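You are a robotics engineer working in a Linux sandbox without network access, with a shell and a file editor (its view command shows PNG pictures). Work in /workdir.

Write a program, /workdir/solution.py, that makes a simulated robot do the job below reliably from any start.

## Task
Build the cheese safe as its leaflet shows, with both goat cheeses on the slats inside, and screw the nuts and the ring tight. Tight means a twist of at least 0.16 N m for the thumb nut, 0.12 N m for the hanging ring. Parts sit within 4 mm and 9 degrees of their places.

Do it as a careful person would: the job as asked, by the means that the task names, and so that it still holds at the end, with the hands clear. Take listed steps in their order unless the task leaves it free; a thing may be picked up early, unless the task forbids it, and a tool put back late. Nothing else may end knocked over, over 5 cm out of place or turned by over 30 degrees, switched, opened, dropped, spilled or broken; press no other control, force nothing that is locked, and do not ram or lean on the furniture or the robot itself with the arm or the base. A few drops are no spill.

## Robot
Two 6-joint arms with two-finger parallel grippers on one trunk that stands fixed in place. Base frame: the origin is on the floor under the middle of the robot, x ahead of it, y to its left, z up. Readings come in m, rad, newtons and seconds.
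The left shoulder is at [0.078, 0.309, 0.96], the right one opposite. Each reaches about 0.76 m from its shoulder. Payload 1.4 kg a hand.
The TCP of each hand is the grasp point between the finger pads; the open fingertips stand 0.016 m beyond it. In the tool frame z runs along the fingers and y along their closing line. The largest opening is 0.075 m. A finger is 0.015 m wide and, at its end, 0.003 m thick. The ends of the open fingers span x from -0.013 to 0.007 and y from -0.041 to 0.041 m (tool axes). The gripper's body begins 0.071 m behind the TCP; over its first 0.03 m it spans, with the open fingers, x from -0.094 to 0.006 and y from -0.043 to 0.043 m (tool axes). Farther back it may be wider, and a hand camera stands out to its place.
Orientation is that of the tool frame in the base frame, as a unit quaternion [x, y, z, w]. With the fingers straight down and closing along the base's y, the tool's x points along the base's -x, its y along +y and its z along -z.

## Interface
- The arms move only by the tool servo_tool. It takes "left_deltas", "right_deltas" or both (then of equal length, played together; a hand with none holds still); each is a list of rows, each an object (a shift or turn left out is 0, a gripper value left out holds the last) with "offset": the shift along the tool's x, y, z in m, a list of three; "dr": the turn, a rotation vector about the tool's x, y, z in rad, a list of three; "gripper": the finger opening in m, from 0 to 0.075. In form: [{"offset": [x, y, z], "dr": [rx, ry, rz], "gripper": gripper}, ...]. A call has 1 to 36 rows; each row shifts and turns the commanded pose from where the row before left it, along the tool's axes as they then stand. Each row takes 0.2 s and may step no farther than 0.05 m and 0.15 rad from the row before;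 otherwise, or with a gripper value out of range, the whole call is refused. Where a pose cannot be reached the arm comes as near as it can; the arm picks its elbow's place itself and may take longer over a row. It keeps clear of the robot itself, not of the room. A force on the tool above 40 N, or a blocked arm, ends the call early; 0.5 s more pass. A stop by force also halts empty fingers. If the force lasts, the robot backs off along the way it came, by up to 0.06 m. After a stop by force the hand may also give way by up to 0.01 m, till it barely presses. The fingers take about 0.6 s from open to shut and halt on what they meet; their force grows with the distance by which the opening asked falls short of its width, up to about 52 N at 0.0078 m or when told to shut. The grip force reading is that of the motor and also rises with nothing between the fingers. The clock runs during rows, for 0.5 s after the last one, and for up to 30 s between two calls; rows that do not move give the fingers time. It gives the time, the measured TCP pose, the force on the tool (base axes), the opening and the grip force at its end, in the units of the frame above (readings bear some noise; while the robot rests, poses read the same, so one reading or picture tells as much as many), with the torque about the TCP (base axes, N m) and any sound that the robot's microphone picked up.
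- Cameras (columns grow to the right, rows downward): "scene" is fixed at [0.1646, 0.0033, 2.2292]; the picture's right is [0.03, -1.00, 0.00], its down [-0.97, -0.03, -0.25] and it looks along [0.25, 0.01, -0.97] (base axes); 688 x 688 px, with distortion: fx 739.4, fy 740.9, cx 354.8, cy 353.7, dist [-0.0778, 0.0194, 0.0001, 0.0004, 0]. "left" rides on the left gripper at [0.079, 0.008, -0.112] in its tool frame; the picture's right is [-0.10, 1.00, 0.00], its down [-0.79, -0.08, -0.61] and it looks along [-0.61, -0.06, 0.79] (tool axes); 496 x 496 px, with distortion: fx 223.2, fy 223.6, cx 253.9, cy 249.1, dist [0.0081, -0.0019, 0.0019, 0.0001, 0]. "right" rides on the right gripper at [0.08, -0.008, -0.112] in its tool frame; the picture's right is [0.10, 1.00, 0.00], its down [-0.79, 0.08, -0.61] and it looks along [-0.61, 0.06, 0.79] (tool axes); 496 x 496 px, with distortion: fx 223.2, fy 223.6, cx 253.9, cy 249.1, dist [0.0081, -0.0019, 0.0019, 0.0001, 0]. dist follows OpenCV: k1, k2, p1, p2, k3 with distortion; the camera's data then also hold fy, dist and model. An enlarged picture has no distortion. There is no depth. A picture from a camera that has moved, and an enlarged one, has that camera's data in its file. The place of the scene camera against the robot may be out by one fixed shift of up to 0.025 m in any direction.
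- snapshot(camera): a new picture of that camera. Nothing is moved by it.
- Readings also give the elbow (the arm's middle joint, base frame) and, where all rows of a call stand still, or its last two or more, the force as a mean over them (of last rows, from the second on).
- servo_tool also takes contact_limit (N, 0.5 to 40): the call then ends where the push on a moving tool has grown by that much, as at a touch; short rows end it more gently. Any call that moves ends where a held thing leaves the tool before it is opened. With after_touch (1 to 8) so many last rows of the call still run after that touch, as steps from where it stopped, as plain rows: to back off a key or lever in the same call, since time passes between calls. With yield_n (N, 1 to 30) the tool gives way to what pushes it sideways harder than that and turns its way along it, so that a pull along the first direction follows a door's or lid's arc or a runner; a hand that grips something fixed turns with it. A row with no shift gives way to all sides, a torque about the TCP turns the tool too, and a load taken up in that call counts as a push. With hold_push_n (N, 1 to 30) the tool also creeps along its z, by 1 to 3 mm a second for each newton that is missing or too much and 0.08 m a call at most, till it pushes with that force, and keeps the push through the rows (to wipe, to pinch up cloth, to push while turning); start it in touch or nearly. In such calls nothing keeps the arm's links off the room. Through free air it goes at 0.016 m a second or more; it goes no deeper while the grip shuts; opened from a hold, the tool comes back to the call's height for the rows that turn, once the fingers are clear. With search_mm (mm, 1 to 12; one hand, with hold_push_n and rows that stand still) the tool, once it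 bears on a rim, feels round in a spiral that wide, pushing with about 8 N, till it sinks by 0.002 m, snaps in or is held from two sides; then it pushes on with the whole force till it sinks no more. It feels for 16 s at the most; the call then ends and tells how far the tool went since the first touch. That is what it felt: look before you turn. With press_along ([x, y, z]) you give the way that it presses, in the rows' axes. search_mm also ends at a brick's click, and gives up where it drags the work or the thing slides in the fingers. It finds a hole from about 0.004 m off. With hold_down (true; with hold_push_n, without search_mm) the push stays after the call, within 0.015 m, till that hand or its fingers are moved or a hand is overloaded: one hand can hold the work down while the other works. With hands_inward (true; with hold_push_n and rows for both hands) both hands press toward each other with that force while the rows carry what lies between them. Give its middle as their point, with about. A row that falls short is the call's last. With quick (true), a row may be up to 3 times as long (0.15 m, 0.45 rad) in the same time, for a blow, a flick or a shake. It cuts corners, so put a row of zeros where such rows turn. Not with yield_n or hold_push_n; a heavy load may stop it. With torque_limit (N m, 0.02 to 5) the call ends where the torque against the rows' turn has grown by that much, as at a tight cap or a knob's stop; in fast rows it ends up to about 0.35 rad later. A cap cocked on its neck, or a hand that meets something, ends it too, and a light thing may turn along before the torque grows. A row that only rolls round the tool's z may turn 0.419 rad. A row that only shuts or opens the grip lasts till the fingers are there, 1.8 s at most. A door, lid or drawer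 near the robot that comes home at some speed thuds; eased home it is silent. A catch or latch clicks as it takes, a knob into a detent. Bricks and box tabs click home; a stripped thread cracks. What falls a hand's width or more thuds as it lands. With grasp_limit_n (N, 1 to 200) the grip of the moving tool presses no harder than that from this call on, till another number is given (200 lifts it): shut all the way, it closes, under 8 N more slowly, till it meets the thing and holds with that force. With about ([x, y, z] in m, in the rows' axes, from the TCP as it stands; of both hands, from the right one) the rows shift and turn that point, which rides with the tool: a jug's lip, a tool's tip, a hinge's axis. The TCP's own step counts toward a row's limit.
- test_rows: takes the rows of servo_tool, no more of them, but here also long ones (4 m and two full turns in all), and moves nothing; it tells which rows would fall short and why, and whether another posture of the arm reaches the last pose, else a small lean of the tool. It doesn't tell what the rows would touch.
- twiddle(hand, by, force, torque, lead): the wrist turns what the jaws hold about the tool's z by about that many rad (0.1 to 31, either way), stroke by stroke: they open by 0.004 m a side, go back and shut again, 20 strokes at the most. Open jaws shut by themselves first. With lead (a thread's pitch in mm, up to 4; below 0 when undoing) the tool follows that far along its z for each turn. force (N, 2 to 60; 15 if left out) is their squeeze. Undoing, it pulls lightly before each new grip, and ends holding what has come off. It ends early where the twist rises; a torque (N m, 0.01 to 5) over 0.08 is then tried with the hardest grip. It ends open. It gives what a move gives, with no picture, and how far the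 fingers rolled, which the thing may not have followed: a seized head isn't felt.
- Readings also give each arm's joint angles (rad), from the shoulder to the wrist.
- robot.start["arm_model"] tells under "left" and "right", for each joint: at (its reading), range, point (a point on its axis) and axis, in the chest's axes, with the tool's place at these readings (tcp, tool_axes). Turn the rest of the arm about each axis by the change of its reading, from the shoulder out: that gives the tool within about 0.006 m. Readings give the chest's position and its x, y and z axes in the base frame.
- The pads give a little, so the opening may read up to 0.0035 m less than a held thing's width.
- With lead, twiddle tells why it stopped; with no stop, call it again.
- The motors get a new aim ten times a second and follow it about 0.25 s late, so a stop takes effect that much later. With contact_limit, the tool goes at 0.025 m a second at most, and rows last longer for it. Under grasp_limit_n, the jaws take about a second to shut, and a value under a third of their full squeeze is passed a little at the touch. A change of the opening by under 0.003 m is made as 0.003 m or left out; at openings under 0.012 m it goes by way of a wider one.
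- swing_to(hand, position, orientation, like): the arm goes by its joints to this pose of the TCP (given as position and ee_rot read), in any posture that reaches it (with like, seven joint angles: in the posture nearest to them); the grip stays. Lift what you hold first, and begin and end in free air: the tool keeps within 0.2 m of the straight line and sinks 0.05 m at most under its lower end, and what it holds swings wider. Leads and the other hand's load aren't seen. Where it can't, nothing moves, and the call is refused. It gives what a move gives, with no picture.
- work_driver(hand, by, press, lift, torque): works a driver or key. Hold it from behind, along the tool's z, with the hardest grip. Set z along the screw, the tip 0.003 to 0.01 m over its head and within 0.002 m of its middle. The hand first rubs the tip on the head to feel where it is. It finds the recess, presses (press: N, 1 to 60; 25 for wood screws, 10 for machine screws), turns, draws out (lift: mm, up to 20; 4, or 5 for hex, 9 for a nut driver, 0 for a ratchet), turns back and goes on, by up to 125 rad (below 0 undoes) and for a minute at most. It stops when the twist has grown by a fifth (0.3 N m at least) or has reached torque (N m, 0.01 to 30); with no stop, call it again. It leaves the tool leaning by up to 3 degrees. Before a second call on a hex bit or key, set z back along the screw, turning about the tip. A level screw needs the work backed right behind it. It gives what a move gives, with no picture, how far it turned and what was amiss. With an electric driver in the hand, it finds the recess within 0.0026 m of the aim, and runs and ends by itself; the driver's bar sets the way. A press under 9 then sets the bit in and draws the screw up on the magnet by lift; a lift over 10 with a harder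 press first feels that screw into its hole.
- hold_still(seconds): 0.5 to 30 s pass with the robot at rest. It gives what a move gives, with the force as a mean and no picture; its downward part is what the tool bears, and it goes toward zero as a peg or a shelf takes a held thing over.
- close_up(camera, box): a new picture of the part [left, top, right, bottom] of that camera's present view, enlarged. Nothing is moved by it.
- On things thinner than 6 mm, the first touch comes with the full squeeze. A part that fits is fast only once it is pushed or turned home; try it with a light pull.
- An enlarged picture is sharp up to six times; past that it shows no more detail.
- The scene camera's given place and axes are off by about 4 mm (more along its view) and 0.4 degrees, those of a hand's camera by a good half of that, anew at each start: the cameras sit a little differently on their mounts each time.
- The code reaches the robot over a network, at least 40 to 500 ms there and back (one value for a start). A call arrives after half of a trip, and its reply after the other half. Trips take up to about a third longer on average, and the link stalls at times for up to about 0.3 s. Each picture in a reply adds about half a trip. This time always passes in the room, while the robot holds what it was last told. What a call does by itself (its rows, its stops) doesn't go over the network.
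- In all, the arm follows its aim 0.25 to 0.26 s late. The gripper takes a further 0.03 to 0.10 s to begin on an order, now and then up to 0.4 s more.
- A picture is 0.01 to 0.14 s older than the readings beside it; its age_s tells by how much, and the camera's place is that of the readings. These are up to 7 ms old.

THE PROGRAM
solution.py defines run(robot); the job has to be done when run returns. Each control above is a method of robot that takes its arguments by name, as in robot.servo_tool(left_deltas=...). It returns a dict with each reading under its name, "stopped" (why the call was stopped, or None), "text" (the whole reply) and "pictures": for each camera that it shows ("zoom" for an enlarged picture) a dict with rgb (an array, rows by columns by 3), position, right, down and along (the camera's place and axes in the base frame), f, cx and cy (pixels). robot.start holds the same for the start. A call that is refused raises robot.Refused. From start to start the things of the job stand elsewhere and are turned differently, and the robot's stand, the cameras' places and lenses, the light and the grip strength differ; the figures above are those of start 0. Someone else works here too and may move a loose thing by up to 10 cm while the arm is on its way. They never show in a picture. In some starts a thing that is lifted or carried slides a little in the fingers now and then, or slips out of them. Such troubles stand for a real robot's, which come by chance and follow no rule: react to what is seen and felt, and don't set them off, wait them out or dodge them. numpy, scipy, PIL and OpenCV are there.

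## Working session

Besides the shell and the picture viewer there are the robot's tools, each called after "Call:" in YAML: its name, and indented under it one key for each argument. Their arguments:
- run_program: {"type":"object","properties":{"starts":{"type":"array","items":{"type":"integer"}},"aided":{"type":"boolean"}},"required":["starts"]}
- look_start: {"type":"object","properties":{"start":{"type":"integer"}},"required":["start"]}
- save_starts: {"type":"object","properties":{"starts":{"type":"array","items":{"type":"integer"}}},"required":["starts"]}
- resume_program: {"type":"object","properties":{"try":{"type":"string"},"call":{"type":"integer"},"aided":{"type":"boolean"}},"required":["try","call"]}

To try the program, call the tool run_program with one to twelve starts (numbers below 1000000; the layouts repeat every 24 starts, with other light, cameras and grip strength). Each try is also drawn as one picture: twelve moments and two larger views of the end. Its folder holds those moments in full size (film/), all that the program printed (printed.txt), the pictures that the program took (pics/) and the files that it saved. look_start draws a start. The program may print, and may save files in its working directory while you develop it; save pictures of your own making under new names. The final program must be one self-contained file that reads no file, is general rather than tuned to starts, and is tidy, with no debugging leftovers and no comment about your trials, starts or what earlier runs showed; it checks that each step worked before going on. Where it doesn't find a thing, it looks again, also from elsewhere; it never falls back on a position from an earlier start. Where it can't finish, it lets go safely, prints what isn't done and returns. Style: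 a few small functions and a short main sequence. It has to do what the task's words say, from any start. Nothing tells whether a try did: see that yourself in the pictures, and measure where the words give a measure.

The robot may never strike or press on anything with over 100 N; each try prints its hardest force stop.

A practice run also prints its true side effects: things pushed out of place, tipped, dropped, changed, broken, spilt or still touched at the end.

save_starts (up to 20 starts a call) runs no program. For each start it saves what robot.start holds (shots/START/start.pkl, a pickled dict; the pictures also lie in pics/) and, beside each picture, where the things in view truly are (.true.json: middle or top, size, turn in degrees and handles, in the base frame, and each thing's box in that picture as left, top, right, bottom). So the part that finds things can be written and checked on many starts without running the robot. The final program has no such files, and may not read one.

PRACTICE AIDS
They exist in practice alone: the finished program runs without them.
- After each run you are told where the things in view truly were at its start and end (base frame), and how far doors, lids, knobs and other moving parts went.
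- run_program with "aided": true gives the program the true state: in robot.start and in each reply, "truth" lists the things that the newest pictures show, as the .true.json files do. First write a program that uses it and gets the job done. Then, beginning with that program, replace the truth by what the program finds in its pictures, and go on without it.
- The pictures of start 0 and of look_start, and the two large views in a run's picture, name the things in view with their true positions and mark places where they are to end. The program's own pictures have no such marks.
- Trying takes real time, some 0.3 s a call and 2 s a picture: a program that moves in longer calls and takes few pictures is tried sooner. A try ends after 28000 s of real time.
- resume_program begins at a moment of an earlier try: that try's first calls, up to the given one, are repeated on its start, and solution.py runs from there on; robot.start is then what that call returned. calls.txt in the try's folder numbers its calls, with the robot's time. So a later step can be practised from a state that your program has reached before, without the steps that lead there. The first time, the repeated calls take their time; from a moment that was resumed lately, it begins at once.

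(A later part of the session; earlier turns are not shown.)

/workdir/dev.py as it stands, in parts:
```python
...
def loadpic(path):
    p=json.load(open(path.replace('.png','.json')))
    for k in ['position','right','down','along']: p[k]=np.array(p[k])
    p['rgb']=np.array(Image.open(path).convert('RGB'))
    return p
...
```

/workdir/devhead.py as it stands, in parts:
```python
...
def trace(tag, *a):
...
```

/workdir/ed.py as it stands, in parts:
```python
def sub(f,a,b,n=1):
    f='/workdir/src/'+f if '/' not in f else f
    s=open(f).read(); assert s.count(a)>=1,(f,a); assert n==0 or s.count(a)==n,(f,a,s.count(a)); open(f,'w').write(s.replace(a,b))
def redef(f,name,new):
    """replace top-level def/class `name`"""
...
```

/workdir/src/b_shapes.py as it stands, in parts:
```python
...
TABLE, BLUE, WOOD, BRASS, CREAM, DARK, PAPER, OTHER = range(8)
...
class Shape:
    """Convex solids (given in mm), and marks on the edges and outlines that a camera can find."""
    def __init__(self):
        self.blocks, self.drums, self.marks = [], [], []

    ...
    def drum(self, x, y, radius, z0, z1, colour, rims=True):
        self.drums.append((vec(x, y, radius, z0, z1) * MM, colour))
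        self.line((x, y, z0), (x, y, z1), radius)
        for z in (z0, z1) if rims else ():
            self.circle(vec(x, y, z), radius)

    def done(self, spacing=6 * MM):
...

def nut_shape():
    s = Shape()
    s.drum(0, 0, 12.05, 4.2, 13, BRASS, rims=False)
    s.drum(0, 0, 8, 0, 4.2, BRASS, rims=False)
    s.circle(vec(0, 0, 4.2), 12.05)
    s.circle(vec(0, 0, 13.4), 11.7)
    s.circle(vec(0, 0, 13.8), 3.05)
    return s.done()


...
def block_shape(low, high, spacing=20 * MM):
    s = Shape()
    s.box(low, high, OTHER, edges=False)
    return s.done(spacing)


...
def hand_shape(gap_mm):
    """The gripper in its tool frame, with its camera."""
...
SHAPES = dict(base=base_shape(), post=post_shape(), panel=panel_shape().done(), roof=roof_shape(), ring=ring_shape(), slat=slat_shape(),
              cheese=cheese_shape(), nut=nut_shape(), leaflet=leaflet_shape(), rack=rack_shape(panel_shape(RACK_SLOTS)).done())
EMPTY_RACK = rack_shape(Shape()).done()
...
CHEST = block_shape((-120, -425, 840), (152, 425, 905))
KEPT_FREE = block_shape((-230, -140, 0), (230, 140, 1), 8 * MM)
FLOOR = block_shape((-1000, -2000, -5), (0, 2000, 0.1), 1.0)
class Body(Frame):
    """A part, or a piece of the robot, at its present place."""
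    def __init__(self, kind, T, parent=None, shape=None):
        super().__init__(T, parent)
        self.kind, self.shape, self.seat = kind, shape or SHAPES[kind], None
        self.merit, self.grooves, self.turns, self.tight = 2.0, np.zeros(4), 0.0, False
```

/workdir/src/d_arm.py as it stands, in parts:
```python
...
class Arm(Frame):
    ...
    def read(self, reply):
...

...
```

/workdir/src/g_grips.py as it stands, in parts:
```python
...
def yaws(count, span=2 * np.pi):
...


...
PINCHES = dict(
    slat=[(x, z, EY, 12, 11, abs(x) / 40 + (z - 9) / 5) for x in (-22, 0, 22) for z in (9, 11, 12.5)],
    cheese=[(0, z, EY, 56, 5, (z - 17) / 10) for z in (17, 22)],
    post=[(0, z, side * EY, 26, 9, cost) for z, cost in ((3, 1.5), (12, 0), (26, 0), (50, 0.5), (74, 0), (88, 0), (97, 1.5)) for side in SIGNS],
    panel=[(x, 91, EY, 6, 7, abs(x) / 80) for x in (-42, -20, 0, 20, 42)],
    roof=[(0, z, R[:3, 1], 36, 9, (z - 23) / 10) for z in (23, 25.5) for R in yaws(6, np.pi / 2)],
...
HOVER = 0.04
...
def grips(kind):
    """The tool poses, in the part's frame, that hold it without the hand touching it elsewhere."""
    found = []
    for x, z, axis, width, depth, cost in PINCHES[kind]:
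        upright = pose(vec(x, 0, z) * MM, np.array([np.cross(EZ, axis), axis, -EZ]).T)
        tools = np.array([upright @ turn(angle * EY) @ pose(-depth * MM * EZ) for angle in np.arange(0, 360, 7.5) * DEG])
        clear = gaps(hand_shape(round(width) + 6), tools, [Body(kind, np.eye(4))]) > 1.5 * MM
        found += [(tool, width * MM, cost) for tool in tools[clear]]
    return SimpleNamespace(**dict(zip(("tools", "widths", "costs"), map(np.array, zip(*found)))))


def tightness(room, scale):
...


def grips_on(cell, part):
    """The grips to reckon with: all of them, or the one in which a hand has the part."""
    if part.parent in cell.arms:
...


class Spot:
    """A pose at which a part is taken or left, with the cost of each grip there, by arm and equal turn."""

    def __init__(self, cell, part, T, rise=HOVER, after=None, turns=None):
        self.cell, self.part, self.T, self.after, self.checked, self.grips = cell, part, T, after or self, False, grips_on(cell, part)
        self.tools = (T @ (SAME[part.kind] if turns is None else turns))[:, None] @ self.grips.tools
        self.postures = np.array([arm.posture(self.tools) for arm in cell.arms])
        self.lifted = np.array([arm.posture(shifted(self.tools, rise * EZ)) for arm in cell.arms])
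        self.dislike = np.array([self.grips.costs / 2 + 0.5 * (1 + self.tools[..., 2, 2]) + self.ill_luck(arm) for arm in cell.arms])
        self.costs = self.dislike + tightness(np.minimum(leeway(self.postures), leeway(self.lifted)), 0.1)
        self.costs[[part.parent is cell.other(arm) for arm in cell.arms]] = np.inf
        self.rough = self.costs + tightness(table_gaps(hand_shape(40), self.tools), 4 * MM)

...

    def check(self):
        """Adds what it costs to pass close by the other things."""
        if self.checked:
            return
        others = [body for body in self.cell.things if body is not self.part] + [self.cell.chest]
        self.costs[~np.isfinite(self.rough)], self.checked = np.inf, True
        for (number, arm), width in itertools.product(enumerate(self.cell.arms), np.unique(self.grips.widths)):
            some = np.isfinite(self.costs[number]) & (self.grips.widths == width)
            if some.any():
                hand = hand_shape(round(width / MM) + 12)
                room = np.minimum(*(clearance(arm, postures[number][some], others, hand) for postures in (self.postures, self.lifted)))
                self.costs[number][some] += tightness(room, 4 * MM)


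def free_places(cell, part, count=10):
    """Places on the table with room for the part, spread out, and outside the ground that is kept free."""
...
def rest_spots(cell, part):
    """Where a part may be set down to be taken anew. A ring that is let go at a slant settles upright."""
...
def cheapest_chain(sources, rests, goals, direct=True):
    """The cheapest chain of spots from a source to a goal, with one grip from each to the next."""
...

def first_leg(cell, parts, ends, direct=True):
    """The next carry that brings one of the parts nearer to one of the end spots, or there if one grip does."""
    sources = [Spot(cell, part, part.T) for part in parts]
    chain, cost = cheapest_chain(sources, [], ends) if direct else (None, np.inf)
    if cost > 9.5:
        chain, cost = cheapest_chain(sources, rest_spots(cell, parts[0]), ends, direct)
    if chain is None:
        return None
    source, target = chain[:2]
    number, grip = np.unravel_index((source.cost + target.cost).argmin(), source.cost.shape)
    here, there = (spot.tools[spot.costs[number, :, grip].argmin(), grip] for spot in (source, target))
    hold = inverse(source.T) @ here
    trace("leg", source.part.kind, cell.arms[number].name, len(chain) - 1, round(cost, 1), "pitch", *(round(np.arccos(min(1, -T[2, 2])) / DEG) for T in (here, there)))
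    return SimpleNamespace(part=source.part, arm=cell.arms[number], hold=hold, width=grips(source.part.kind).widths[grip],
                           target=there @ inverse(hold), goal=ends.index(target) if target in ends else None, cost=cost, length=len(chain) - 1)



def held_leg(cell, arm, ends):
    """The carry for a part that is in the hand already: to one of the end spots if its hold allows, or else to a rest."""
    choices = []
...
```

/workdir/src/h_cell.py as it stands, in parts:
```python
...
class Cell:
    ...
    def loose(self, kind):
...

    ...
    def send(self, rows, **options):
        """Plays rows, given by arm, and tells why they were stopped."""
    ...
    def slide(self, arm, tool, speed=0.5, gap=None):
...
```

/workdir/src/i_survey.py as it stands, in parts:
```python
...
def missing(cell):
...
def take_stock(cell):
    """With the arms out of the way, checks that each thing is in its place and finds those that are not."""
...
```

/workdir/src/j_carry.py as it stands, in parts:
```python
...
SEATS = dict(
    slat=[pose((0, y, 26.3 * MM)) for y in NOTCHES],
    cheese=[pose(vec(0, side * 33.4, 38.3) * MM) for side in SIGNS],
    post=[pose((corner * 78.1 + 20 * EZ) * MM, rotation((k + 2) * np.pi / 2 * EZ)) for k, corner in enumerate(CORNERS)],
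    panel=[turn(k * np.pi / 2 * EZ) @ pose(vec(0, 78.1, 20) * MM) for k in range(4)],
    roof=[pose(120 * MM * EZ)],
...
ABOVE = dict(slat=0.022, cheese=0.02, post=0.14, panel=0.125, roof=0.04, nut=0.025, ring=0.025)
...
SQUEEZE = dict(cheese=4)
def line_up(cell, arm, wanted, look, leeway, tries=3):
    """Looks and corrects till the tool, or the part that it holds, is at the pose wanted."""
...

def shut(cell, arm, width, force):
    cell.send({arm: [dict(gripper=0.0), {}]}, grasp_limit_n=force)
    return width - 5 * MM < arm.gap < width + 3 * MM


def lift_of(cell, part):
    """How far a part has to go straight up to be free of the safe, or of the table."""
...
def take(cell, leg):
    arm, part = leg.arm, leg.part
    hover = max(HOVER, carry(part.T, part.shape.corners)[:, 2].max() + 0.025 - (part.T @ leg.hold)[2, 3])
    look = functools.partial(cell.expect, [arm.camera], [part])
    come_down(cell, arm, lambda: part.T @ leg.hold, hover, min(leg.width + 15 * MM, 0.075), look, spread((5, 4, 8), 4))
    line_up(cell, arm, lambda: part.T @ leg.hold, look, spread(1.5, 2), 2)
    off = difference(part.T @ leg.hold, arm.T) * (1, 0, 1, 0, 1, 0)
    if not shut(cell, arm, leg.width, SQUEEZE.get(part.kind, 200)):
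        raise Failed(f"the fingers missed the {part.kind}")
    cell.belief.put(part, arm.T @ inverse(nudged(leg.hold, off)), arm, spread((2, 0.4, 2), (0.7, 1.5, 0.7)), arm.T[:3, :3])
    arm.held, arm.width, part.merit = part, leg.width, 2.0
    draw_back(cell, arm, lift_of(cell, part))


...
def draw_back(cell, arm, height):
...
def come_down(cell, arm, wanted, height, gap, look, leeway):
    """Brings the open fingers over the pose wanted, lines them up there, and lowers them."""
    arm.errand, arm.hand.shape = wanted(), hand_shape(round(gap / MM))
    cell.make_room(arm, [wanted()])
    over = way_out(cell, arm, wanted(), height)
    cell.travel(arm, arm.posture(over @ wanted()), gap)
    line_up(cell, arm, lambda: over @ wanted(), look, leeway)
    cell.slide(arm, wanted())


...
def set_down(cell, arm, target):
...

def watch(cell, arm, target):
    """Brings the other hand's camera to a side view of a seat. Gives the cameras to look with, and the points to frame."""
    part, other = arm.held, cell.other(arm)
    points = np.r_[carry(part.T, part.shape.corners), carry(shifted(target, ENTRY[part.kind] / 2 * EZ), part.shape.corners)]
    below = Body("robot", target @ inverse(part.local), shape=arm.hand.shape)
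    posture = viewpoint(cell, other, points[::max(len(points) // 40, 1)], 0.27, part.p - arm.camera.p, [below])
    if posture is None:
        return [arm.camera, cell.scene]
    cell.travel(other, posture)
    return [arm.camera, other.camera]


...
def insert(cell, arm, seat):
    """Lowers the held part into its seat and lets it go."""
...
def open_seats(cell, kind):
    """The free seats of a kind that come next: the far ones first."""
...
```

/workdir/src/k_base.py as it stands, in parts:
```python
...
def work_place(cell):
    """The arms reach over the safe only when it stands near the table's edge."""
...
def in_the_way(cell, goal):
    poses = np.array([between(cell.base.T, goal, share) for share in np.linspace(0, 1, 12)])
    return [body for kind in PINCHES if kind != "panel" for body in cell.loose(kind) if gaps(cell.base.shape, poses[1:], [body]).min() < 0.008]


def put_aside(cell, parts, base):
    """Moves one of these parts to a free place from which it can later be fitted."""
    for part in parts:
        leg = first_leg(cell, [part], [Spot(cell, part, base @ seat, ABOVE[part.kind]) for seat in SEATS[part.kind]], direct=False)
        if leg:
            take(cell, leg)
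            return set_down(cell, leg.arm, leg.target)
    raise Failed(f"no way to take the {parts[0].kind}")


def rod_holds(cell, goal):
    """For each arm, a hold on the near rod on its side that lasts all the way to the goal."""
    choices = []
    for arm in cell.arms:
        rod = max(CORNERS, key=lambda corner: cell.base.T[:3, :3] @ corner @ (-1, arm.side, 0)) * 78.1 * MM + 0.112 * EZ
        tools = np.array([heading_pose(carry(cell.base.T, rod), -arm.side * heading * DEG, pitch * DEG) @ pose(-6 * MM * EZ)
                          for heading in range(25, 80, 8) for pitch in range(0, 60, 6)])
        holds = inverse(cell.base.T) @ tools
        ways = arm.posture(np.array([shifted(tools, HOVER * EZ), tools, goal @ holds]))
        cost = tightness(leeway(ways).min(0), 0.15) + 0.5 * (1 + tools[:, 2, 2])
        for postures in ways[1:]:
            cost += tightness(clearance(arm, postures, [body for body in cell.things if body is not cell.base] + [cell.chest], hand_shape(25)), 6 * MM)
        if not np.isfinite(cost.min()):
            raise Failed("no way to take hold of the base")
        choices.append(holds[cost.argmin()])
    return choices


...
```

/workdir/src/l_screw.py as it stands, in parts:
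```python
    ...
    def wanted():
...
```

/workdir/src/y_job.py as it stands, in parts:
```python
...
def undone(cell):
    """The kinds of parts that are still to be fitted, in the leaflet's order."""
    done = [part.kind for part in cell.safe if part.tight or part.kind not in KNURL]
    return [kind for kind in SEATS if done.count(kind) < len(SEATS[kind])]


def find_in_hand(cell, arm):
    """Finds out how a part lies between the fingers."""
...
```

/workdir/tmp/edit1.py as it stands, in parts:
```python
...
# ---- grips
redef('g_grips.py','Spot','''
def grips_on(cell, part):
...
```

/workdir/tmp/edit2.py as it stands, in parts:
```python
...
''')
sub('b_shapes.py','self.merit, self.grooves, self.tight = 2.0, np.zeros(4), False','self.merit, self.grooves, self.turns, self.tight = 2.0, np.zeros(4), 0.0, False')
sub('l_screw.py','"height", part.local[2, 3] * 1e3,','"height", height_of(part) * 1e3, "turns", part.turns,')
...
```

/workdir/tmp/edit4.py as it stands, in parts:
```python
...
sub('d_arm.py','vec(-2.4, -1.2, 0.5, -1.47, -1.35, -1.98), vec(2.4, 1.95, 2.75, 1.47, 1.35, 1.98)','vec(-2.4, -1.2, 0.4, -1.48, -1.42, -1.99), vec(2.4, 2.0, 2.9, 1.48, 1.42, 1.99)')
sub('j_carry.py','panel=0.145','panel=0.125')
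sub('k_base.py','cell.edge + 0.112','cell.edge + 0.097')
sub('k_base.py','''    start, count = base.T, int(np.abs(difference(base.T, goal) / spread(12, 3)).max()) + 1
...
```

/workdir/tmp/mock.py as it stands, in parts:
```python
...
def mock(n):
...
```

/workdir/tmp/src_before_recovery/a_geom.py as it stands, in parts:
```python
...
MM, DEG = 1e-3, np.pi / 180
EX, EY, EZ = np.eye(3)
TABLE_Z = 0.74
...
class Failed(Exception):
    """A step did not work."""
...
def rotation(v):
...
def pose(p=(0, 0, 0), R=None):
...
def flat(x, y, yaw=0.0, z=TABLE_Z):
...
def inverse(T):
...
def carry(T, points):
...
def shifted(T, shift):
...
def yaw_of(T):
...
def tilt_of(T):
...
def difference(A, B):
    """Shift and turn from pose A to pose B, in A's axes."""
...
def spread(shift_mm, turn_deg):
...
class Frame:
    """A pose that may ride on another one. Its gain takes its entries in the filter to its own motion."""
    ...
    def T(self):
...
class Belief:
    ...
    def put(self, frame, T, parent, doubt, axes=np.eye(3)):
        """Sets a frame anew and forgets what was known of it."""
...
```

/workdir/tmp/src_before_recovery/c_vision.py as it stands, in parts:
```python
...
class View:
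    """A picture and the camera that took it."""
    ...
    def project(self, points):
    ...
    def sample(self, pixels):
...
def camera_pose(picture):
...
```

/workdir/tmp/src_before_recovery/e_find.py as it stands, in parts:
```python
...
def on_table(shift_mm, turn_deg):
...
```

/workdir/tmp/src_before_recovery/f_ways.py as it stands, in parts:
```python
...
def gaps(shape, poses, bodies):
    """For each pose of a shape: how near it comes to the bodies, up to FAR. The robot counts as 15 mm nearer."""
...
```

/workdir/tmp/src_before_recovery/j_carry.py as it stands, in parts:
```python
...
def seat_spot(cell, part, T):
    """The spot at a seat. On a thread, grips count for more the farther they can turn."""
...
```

View /workdir/tmp/a.png

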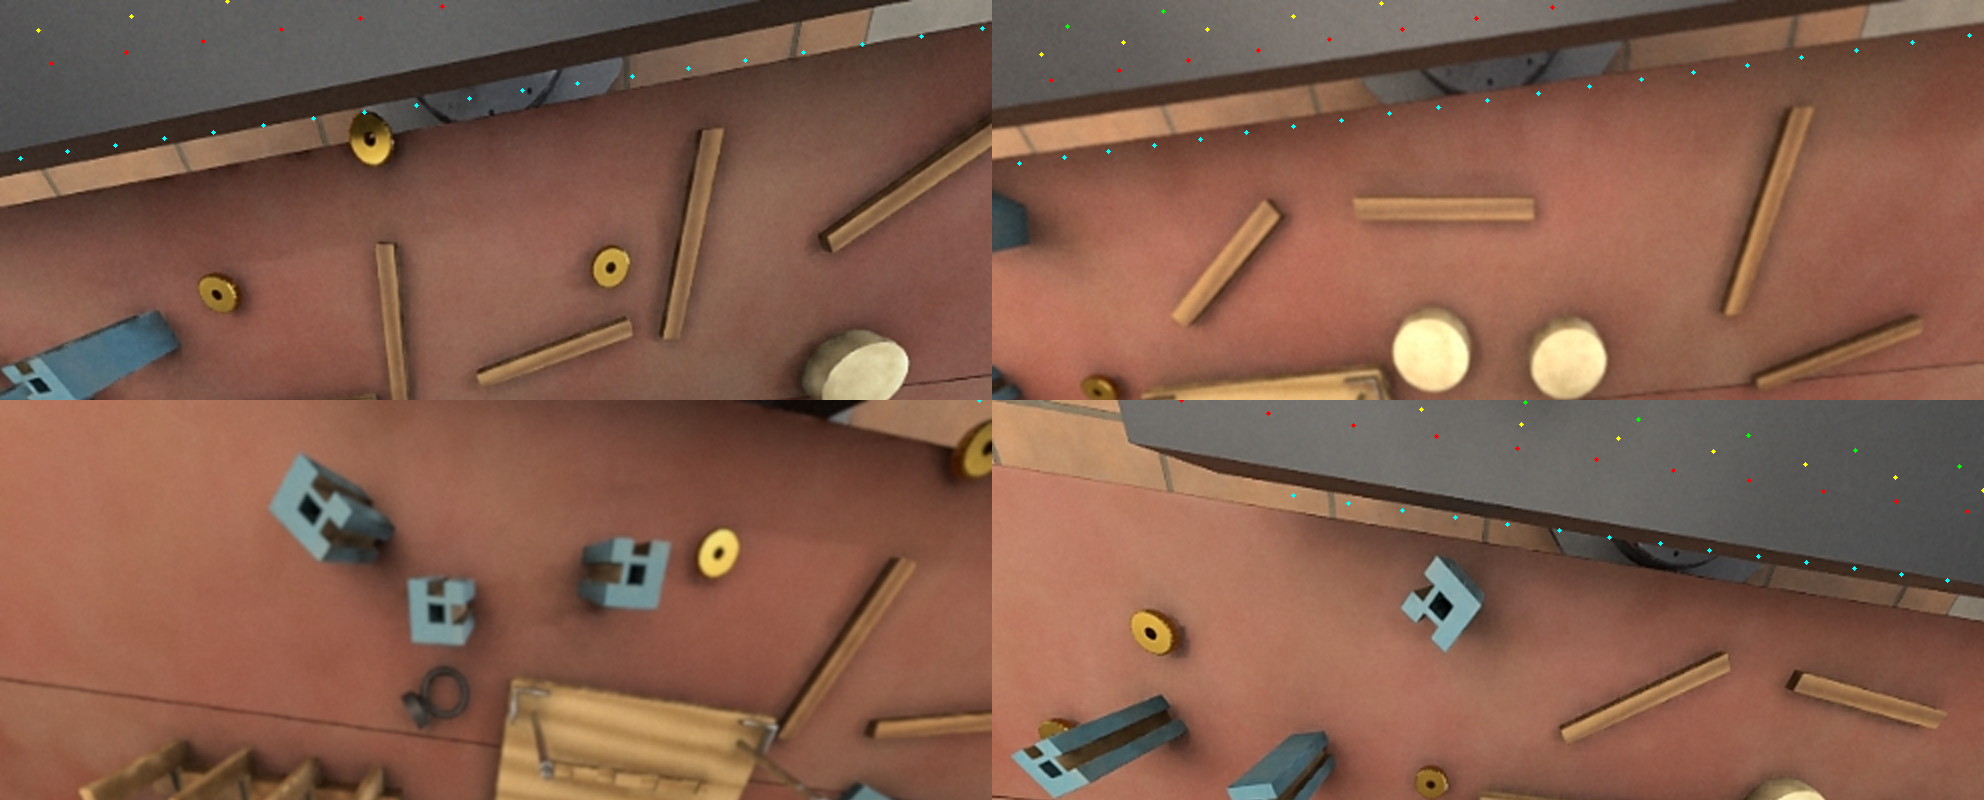

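```bash
cd /workdir; export OMP_NUM_THREADS=1; python3 - <<'EOF'
exec(open('/workdir/dev.py').read())
rows=[]
for n in range(24):
    p=loadpic(f'/workdir/shots/{n}/pics/000_scene.png'); L=pickle.load(open(f'/workdir/tmp/lay{n}.pkl','rb')); off=L[-1][1]*MM*(1,1,0)
    cam=Frame(shifted(camera_pose(p),-off)); v=View(p,cam)
    xs=np.arange(.05,.22,.001); ys=np.arange(-.15,.15,.01); z=.85
    pts=np.stack(np.meshgrid(xs,ys,z),-1)[:,:,0]; rgb=v.sample(v.project(pts))
    sat=np.median((rgb[...,0]-rgb[...,2])/(rgb.sum(-1)+10),0); g=np.median(np.linalg.norm(rgb[:,2:]-rgb[:,:-2],axis=-1),0)
    first=np.flatnonzero(g>0.45*g.max())[0]; k=first+g[first:first+4].argmax(); x=xs[k+1]
    slope=(x-cam.p[0])/(cam.p[2]-z); rows.append((slope,x)); print(n,cam.p.round(2),'x at .85: %.3f slope %.3f'%(x,slope),end=' | ')
r=np.array(rows); A=np.c_[np.ones(24),r[:,0]]
w=np.ones(24)
for _ in range(10):
    s=np.linalg.lstsq(A*w[:,None],r[:,1]*w,rcond=None)[0]; e=r[:,1]-A@s; w=1/(1+(e/.003)**2)
print('\nx',s[0],'z',.85+s[1],(e*1e3).round(0))
EOF
```

```text
0 [ 0.18 -0.01  2.23] x at .85: 0.172 slope -0.005 | 1 [-0.03 -0.43  2.15] x at .85: 0.166 slope 0.151 | 2 [ 0.34 -0.03  1.91] x at .85: 0.169 slope -0.164 | 3 [ 0.4  -0.4   1.83] x at .85: 0.167 slope -0.243 | 4 [ 0.29 -0.04  1.89] x at .85: 0.167 slope -0.115 | 5 [ 0.29 -0.36  1.87] x at .85: 0.161 slope -0.128 | 6 [ 0.4  -0.2   1.87] x at .85: 0.171 slope -0.221 | 7 [ 0.37 -0.37  1.87] x at .85: 0.158 slope -0.208 | 8 [0.26 0.2  1.83] x at .85: 0.169 slope -0.089 | 9 [ 0.35 -0.21  1.91] x at .85: 0.162 slope -0.177 | 10 [0.22 0.16 2.19] x at .85: 0.167 slope -0.038 | 11 [0.09 0.32 2.12] x at .85: 0.171 slope 0.066 | 12 [0.23 0.39 2.2 ] x at .85: 0.176 slope -0.040 | 13 [0.29 0.14 1.89] x at .85: 0.161 slope -0.121 | 14 [ 0.29 -0.16  1.86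] x at .85: 0.167 slope -0.122 | 15 [ 0.24 -0.04  1.86] x at .85: 0.164 slope -0.076 | 16 [0.28 1.01 1.82] x at .85: 0.154 slope -0.129 | 17 [0.33 0.14 1.87] x at .85: 0.162 slope -0.170 | 18 [0.23 0.42 2.18] x at .85: 0.168 slope -0.050 | 19 [0.4  0.2  1.83] x at .85: 0.168 slope -0.241 | 20 [ 0.39 -0.42  1.81] x at .85: 0.160 slope -0.244 | 21 [ 0.4  -0.12  1.87] x at .85: 0.163 slope -0.236 | 22 [ 0.07 -0.03  2.24] x at .85: 0.174 slope 0.075 | 23 [ 0.19 -0.3   1.86] x at .85: 0.168 slope -0.021 | 
x 0.1695597427971819 z 0.8869395761809777 [  3.  -9.   5.   6.   2.  -4.  10.  -4.   3.  -1.  -1.  -1.   8.  -4.   2.  -3. -11.  -1.   0.   7.  -1.   2.   2.  -1.]
```

```bash
cd /workdir; export OMP_NUM_THREADS=1 OPENBLAS_NUM_THREADS=1; cat > tmp/edit5.py <<'EOF'
import sys; sys.path.insert(0,'/workdir')
from ed import *
sub('b_shapes.py','''def nut_shape():''','''def peg_shape():
    """The room that a post takes however it is turned."""
    s = Shape()
    s.drum(0, 0, 18, 0, 100, BLUE)
    return s.done()


def nut_shape():''')
sub('b_shapes.py','nut=nut_shape(), leaflet','nut=nut_shape(), peg=peg_shape(), leaflet')
sub('b_shapes.py','''KEPT_FREE =''','''WHOLE_SAFE = block_shape((-98, -98, 0), (98, 98, 146), 8 * MM)
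KEPT_FREE =''')
sub('g_grips.py','''    slat=[(x, z, EY, 12, 11, abs(x) / 40 + (z - 9) / 5) for x in (-22, 0, 22) for z in (9, 11, 12.5)],''',
'''    slat=[(x, z, EY, 12, 11, (x / 28) ** 2 + (z - 9) / 5) for x in (-46, -22, 0, 22, 46) for z in (9, 11, 12.5)],''')
sub('g_grips.py','''    panel=[(x, 91''','''    peg=[(0, z, EY, 34, depth, (z - 86) / 8 + (depth - 8) / 4) for z in (86, 91, 95) for depth in (8, 11)],
    panel=[(x, 91''')
sub('g_grips.py','''for angle in np.arange(0, 360, 7.5) * DEG])''','''for angle in np.arange(0, 360, 3.75 if kind in ("nut", "peg") else 7.5) * DEG])''')
sub('g_grips.py','''    def __init__(self, cell, part, T, rise=HOVER, after=None, turns=None):
        self.cell, self.part, self.T, self.after, self.checked, self.grips = cell, part, T, after or self, False, grips_on(cell, part)
''','''    def __init__(self, cell, part, T, rise=HOVER, after=None, turns=None, pinches=None):
        self.cell, self.part, self.T, self.after, self.checked = cell, part, T, after or self, False
        self.grips = pinches or grips_on(cell, part)
''')
sub('g_grips.py','''    def check(self):
        """Adds what it costs to pass close by the other things."""
        if self.checked:
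            return
        others = [body for body in self.cell.things if body is not self.part] + [self.cell.chest]
''','''    def check(self, things=None):
        """Adds what it costs to pass close by the other things."""
        if self.checked:
            return self
        others = [body for body in things or self.cell.things if body is not self.part] + [self.cell.chest]
''')
sub('g_grips.py','''                self.costs[number][some] += tightness(room, 4 * MM)
''','''                self.costs[number][some] += tightness(room, 4 * MM)
        return self
''')
redef('g_grips.py','first_leg','''
def first_leg(cell, parts, ends, direct=True):
    """The next carry that brings one of the parts nearer to one of the end spots, or there if one grip does."""
    sources = [Spot(cell, part, part.T) for part in parts]
    chain, cost = cheapest_chain(sources, [], ends) if direct else (None, np.inf)
    if cost > 9.5:
        chain, cost = cheapest_chain(sources, rest_spots(cell, parts[0]), ends, direct)
    return chain and leg_between(cell, *chain[:2], ends)


def leg_between(cell, source, target, ends):
    """The arm, hold and final pose with which a part best goes from one spot to another."""
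    costs = source.cost + target.cost
    number, grip = np.unravel_index(costs.argmin(), costs.shape)
    here, there = (spot.tools[spot.costs[number, :, grip].argmin(), grip] for spot in (source, target))
    hold, width = inverse(source.part.T) @ here, source.grips.widths[grip]
    trace("leg", source.part.kind, cell.arms[number].name, target in ends, round(costs.min(), 1), "pitch", *(round(np.arccos(min(1, -T[2, 2])) / DEG) for T in (here, there)))
    return SimpleNamespace(part=source.part, arm=cell.arms[number], hold=hold, width=width, gap=min(width + 15 * MM, 0.075),
                           target=there @ inverse(hold), goal=ends.index(target) if target in ends else None, cost=costs.min())
''')
sub('j_carry.py','''def shut(cell, arm, width, force):
    cell.send({arm: [dict(gripper=0.0), {}]}, grasp_limit_n=force)
    return width - 5 * MM < arm.gap < width + 3 * MM


''','')
sub('j_carry.py','min(leg.width + 15 * MM, 0.075), look','leg.gap, look')
sub('j_carry.py','''    if not shut(cell, arm, leg.width, SQUEEZE.get(part.kind, 200)):
''','''    cell.send({arm: [dict(gripper=0.0), {}]}, grasp_limit_n=SQUEEZE.get(part.kind, 200))
    if not leg.width - 5 * MM < arm.gap < leg.gap - 11 * MM:
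''')
sub('k_base.py','for kind in PINCHES if','for kind in SEATS if')
redef('k_base.py','put_aside','''
def aside_leg(cell, part, base):
    """The carry to a free place from which a part can later be fitted."""
    return first_leg(cell, [part], [Spot(cell, part, base @ seat, ABOVE[part.kind]) for seat in SEATS[part.kind]], direct=False)


def put_aside(cell, parts, base):
    """Moves one of these parts to a free place."""
    for part in parts:
        if leg := aside_leg(cell, part, base):
            take(cell, leg)
            return set_down(cell, leg.arm, leg.target)
    raise Failed("no way to clear the ground")
''')
open('/workdir/src/m_fetch.py','w').write('''
# ---------------------------------------------------------------- fetching parts that are hard to get at

def is_awkward(cell, part, T, base):
    """Whether no hand could well take a part at this pose when its turn comes, with the safe at the pose base."""
    later = list(SEATS)[list(SEATS).index(part.kind) + 1:]
    things = [body for body in cell.things if body.kind in ("rack", "leaflet") or body.kind == "panel" and "panel" in later]
    safe = Body("base", base, shape=None if "post" in later else WHOLE_SAFE)
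    return Spot(cell, part, T).check(things + [safe]).cost.min() > 5


def awkward_parts(cell, base):
    return [part for kind in SEATS if kind != "panel" for part in cell.loose(kind) if is_awkward(cell, part, part.T, base)]


def rough_leg(cell, post):
    """The carry of a standing post to a free place by a pinch at its very top, from any side."""
    places = [carry(post.T, post.shape.middle), *free_places(cell, post)]
    source, *rests = [Spot(cell, post, flat(*place[:2]), 0.012, turns=yaws(48), pinches=grips("peg")) for place in places]
    chain, _ = cheapest_chain([source], [], rests)
    leg = chain and leg_between(cell, *chain, [])
    if leg:
        leg.width = 26 * MM
    return leg


def sweeps(cell, part, slat):
    """Spots at which a slat lies behind a part, ready to push it to where it can be taken; each with its push."""
    middle, corners = carry(part.T, part.shape.middle), carry(part.T, part.shape.corners)
    others, spots = [body for body in cell.things if body is not part and body is not slat], []
    for heading in np.arange(0, 360, 15) * DEG:
        way = rotation(heading * EZ) @ EX
        behind = ((middle - corners) @ way).max() + 13 * MM
        for length, offset in itertools.product((0.04, 0.07, 0.1), (-0.04, 0.04)):
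            start, push, end = flat(*(middle - behind * way)[:2], heading + np.pi / 2, TABLE_Z + 3 * MM) @ pose(offset * EX), (length + 7 * MM) * way, shifted(part.T, length * way)
            spot, last = Spot(cell, slat, start, 0.025), Spot(cell, slat, shifted(start, push), 0.025)
            if not np.isfinite((spot.rough + last.rough).min()) or end[0, 3] < cell.edge + 0.025:
                continue
            swept = [(shape, np.array([shifted(T, share * push) for share in np.linspace(0, 1, 8)])) for shape, T in ((slat.shape, start), (part.shape, part.T))]
            if min(gaps(shape, poses, others).min() for shape, poses in swept) > 4 * MM and not is_awkward(cell, part, end, cell.base.T):
                spot.check().costs += last.check().costs + 20 * length
                spot.push = push
                spots.append(spot)
    return spots


def rake(cell, part):
    """Pushes a part to where a hand can take it, with the side of a slat."""
    slats = [slat for slat in cell.loose("slat") if slat is not part]
    spots = sweeps(cell, part, slats[0]) if slats else []
    leg = spots and first_leg(cell, slats, spots)
    if not leg:
        raise Failed(f"no way to get at the {part.kind}")
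    take(cell, leg)
    if leg.goal is None:
        return set_down(cell, leg.arm, leg.target)
    arm, slat, start = leg.arm, leg.part, inverse(part.T) @ leg.target
    look = functools.partial(cell.expect, [arm.camera, cell.scene], [slat, part])
    come_down(cell, arm, lambda: part.T @ start @ inverse(slat.local), 0.025, None, look, spread(2.5, 2))
    cell.slide(arm, shifted(arm.T, spots[leg.goal].push), 0.2)
    cell.belief.put(part, shifted(part.T, spots[leg.goal].push * 0.9), None, on_table(8, 8))
    draw_back(cell, arm, 0.03)
    empty_hands(cell)
    take_stock(cell)


def fetch(cell, part):
    """Brings a part to a better place: by a proper grip, by a rough one, or with a rake."""
    leg = aside_leg(cell, part, cell.base.T)
    rough = leg is None and part.kind == "post" and abs(part.T[2, 2]) > 0.95
    leg = rough_leg(cell, part) if rough else leg
    if leg is None:
        return rake(cell, part)
    take(cell, leg)
    if rough:
        find_in_hand(cell, leg.arm)
    empty_hands(cell) if rough else set_down(cell, leg.arm, leg.target)

''')
sub('k_base.py','''    for arm in cell.arms:
        if arm.held and (leg := held_leg(cell, arm, [])):
            set_down(cell, arm, leg.target)
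''','''    empty_hands(cell)
''')
sub('j_carry.py','''def watch(cell''','''def empty_hands(cell):
    for arm in cell.arms:
        if arm.held and (leg := held_leg(cell, arm, [])):
            set_down(cell, arm, leg.target)


def watch(cell''')
sub('j_carry.py','''    """Brings the open fingers over the pose wanted, lines them up there, and lowers them."""
    arm.errand, arm.hand.shape = wanted(), hand_shape(round(gap / MM))
''','''    """Brings the tool over the pose wanted, lines it up there, and lowers it."""
    arm.errand, arm.hand.shape = wanted(), hand_shape(round((gap or arm.gap) / MM))
''')
sub('j_carry.py','''    line_up(cell, arm, lambda: over @ wanted(), look, leeway)
''','''    line_up(cell, arm, lambda: over @ wanted() @ (arm.held.local if arm.held else np.eye(4)), look, leeway)
''')
EOF
python3 tmp/edit5.py; cat > tmp/plan.py <<'EOF'
exec(open('/workdir/tmp/mock.py').read())
def rr(p): return min(np.hypot(p[0]-.06,abs(p[1])-.3),9)
def land(leg):
    part=leg.part; part.local=flat(*leg.target[:2,3],yaw_of(leg.target)) if part.kind=='ring' and leg.goal is None and tilt_of(leg.target)<.6 else leg.target
def play(n,stop=None,dy=0):
    cell=mock(n); out=[]; t0=time.time()
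    goal=shifted(work_place(cell),(0,dy,0)); cell.kept_free=[Body("room", shifted(goal, 0.1 * EX), shape=KEPT_FREE)]
    out.append('base %.2f,%.2f->%.2f,%.2f miss%s'%(*cell.base.p[:2],*goal[:2,3],[b.kind for b in missing(cell)]))
    if np.abs(difference(cell.base.T, goal) / spread(12, 10)).max() > 1:
        while parts:=in_the_way(cell,goal):
            for part in parts:
                leg=aside_leg(cell,part,goal)
                if leg: land(leg); out.append('aside:'+part.kind[0]); break
            else: out.append('STUCK aside '+parts[0].kind); cell.things.remove(parts[0])
        try: rod_holds(cell,goal)
        except Failed: out.append('NOHOLD')
        cell.base.local=goal
    if stop=='fetch': return cell
    for part in awkward_parts(cell,cell.base.T):
        tag='fetch %s %.2f,%.2f:'%(part.kind,*part.p[:2])
        leg=aside_leg(cell,part,cell.base.T)
        if leg: land(leg); out.append(tag+'grip%.1f'%leg.cost); continue
        leg=rough_leg(cell,part) if part.kind=='post' else None
        if leg: land(leg); out.append(tag+'rough%.1f'%leg.cost); continue
        for _ in range(3):
            slats=[s for s in cell.loose('slat') if s is not part]; spots=sweeps(cell,part,slats[0]); leg=spots and first_leg(cell,slats,spots)
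            if not leg: out.append(tag+'NONE(%d)'%len(spots)); break
            if leg.goal is None: land(leg); tag+='-'; continue
            part.local=shifted(part.T,spots[leg.goal].push*.9); out.append(tag+'rake%.1f %s'%(leg.cost,(spots[leg.goal].push*1e3).round())); break
    if stop=='slat': print(n,'%.0fs'%(time.time()-t0),*out,flush=True)
    for kind in SEATS:
        if kind==stop: return cell
        s=''
        for _ in range(12):
            if not cell.loose(kind): break
            nums=open_seats(cell,kind)
            leg=first_leg(cell,cell.loose(kind),[seat_spot(cell,cell.loose(kind)[0],cell.base.T@SEATS[kind][k]) for k in nums])
            if leg is None:
                b=cell.loose(kind)[0]; s+=' [FAIL '+' '.join('%.2f,%.2f r%.2f'%(*b.p[:2],rr(b.p)) for b in cell.loose(kind))+'] '
                if stop=='fail': return cell
                b.local,b.seat=cell.base.T@SEATS[kind][nums[0]],nums[0]; continue
            land(leg)
            s+='-' if leg.goal is None else '%d'%min(leg.cost,9) if leg.cost<10 else '!'
            if leg.goal is not None: leg.part.seat=nums[leg.goal]
        out.append(kind[:2]+':'+s)
    print(n,'%.0fs'%(time.time()-t0),*out,flush=True)
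if __name__=='__main__':
    stop=os.environ.get('STOP')
    for a in sys.argv[1:]: play(int(a.split(':')[0]),stop,float((a+':0').split(':')[1]))
EOF
export STOP=slat; (python3 tmp/plan.py 0 7 17 21 > tmp/p1.txt 2>&1 & python3 tmp/plan.py 9 12 23 14 > tmp/p2.txt 2>&1; wait); cat tmp/p1.txt tmp/p2.txt
```

```text
0 8s base 0.62,-0.05->0.47,-0.05 miss[] aside:c aside:r fetch post 0.80,-0.42:rough4.5
7 7s base 0.57,-0.15->0.42,-0.15 miss[] aside:c aside:p aside:p aside:n fetch post 0.69,-0.56:rough0.6
17 7s base 0.57,-0.05->0.42,-0.05 miss[] aside:c aside:n aside:n aside:n fetch post 0.72,-0.38:rough1.0
21 5s base 0.57,-0.05->0.42,-0.05 miss[] aside:n fetch post 0.72,-0.14:rough0.5 fetch post 0.75,-0.07:grip3.2
9 4s base 0.57,-0.10->0.42,-0.10 miss['nut'] aside:n fetch nut 0.77,-0.11:NONE(0)
12 6s base 0.57,0.05->0.42,0.05 miss[] aside:c aside:n aside:n fetch nut 0.70,0.08:rake5.7 [24. 41.  0.]
23 41s base 0.42,-0.20->0.41,-0.20 miss[] fetch slat 0.28,-0.07:rake12.1 [-12.  45.   0.] fetch nut 0.17,-0.05:rake5.9 [ 33. -33.   0.]
14 4s base 0.57,-0.10->0.42,-0.10 miss[] aside:c aside:p aside:p
```

```bash
cd /workdir; ls; wc -l src/*; cat build.sh; cat m1.py
```

```text
__pycache__
build.sh
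dbg.sh
dev.py
devhead.py
e1.py
e2.py
e3.py
e4.py
e5.py
e6.py
ed.py
explib.py
kin.py
m1.py
m2.py
m3.py
m4.py
m5.py
m6.py
mk.sh
mont.py
pics
runs
rv.py
shots
solution.py
src
start0
tmp
tools.py
tw.sh
xlib.py
   204 src/a_geom.py
   271 src/b_shapes.py
   310 src/c_vision.py
   135 src/d_arm.py
   134 src/e_find.py
   113 src/f_ways.py
   171 src/g_grips.py
   177 src/h_cell.py
   102 src/i_survey.py
   216 src/j_carry.py
    80 src/k_base.py
   149 src/l_screw.py
    78 src/m_fetch.py
    80 src/y_job.py
     6 src/z_main.py
  2226 total
#!/bin/bash
# build.sh devmain.py  -> development solution.py
cd /workdir; cat src/[a-y]_*.py devhead.py "$@" > solution.py; python3 -m py_compile solution.py && echo built
def job(cell):
    while undone(cell):
        kind = undone(cell)[0]
        persist(cell, next_step); trace('step', cell, kind)
    for arm in cell.arms: cell.park(arm)
    trace('end', 'DONE')
def run(robot):
    pickle.dump(robot.start, open('start.pkl', 'wb'))
    DEV.robot = robot = Counted(robot); cell = DEV.cell = Cell(robot)
    try:
        first_survey(cell); trace('step', cell, 'surveyed', [b.kind for b in missing(cell)])
        persist(cell, bring_base); trace('step', cell, 'base', cell.base.p * 1e3)
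        job(cell)
    except Exception as e:
        trace('trouble', repr(e)); DEV.log.write(traceback.format_exc()); DEV.log.flush(); trace('end', 'FAILED')
```

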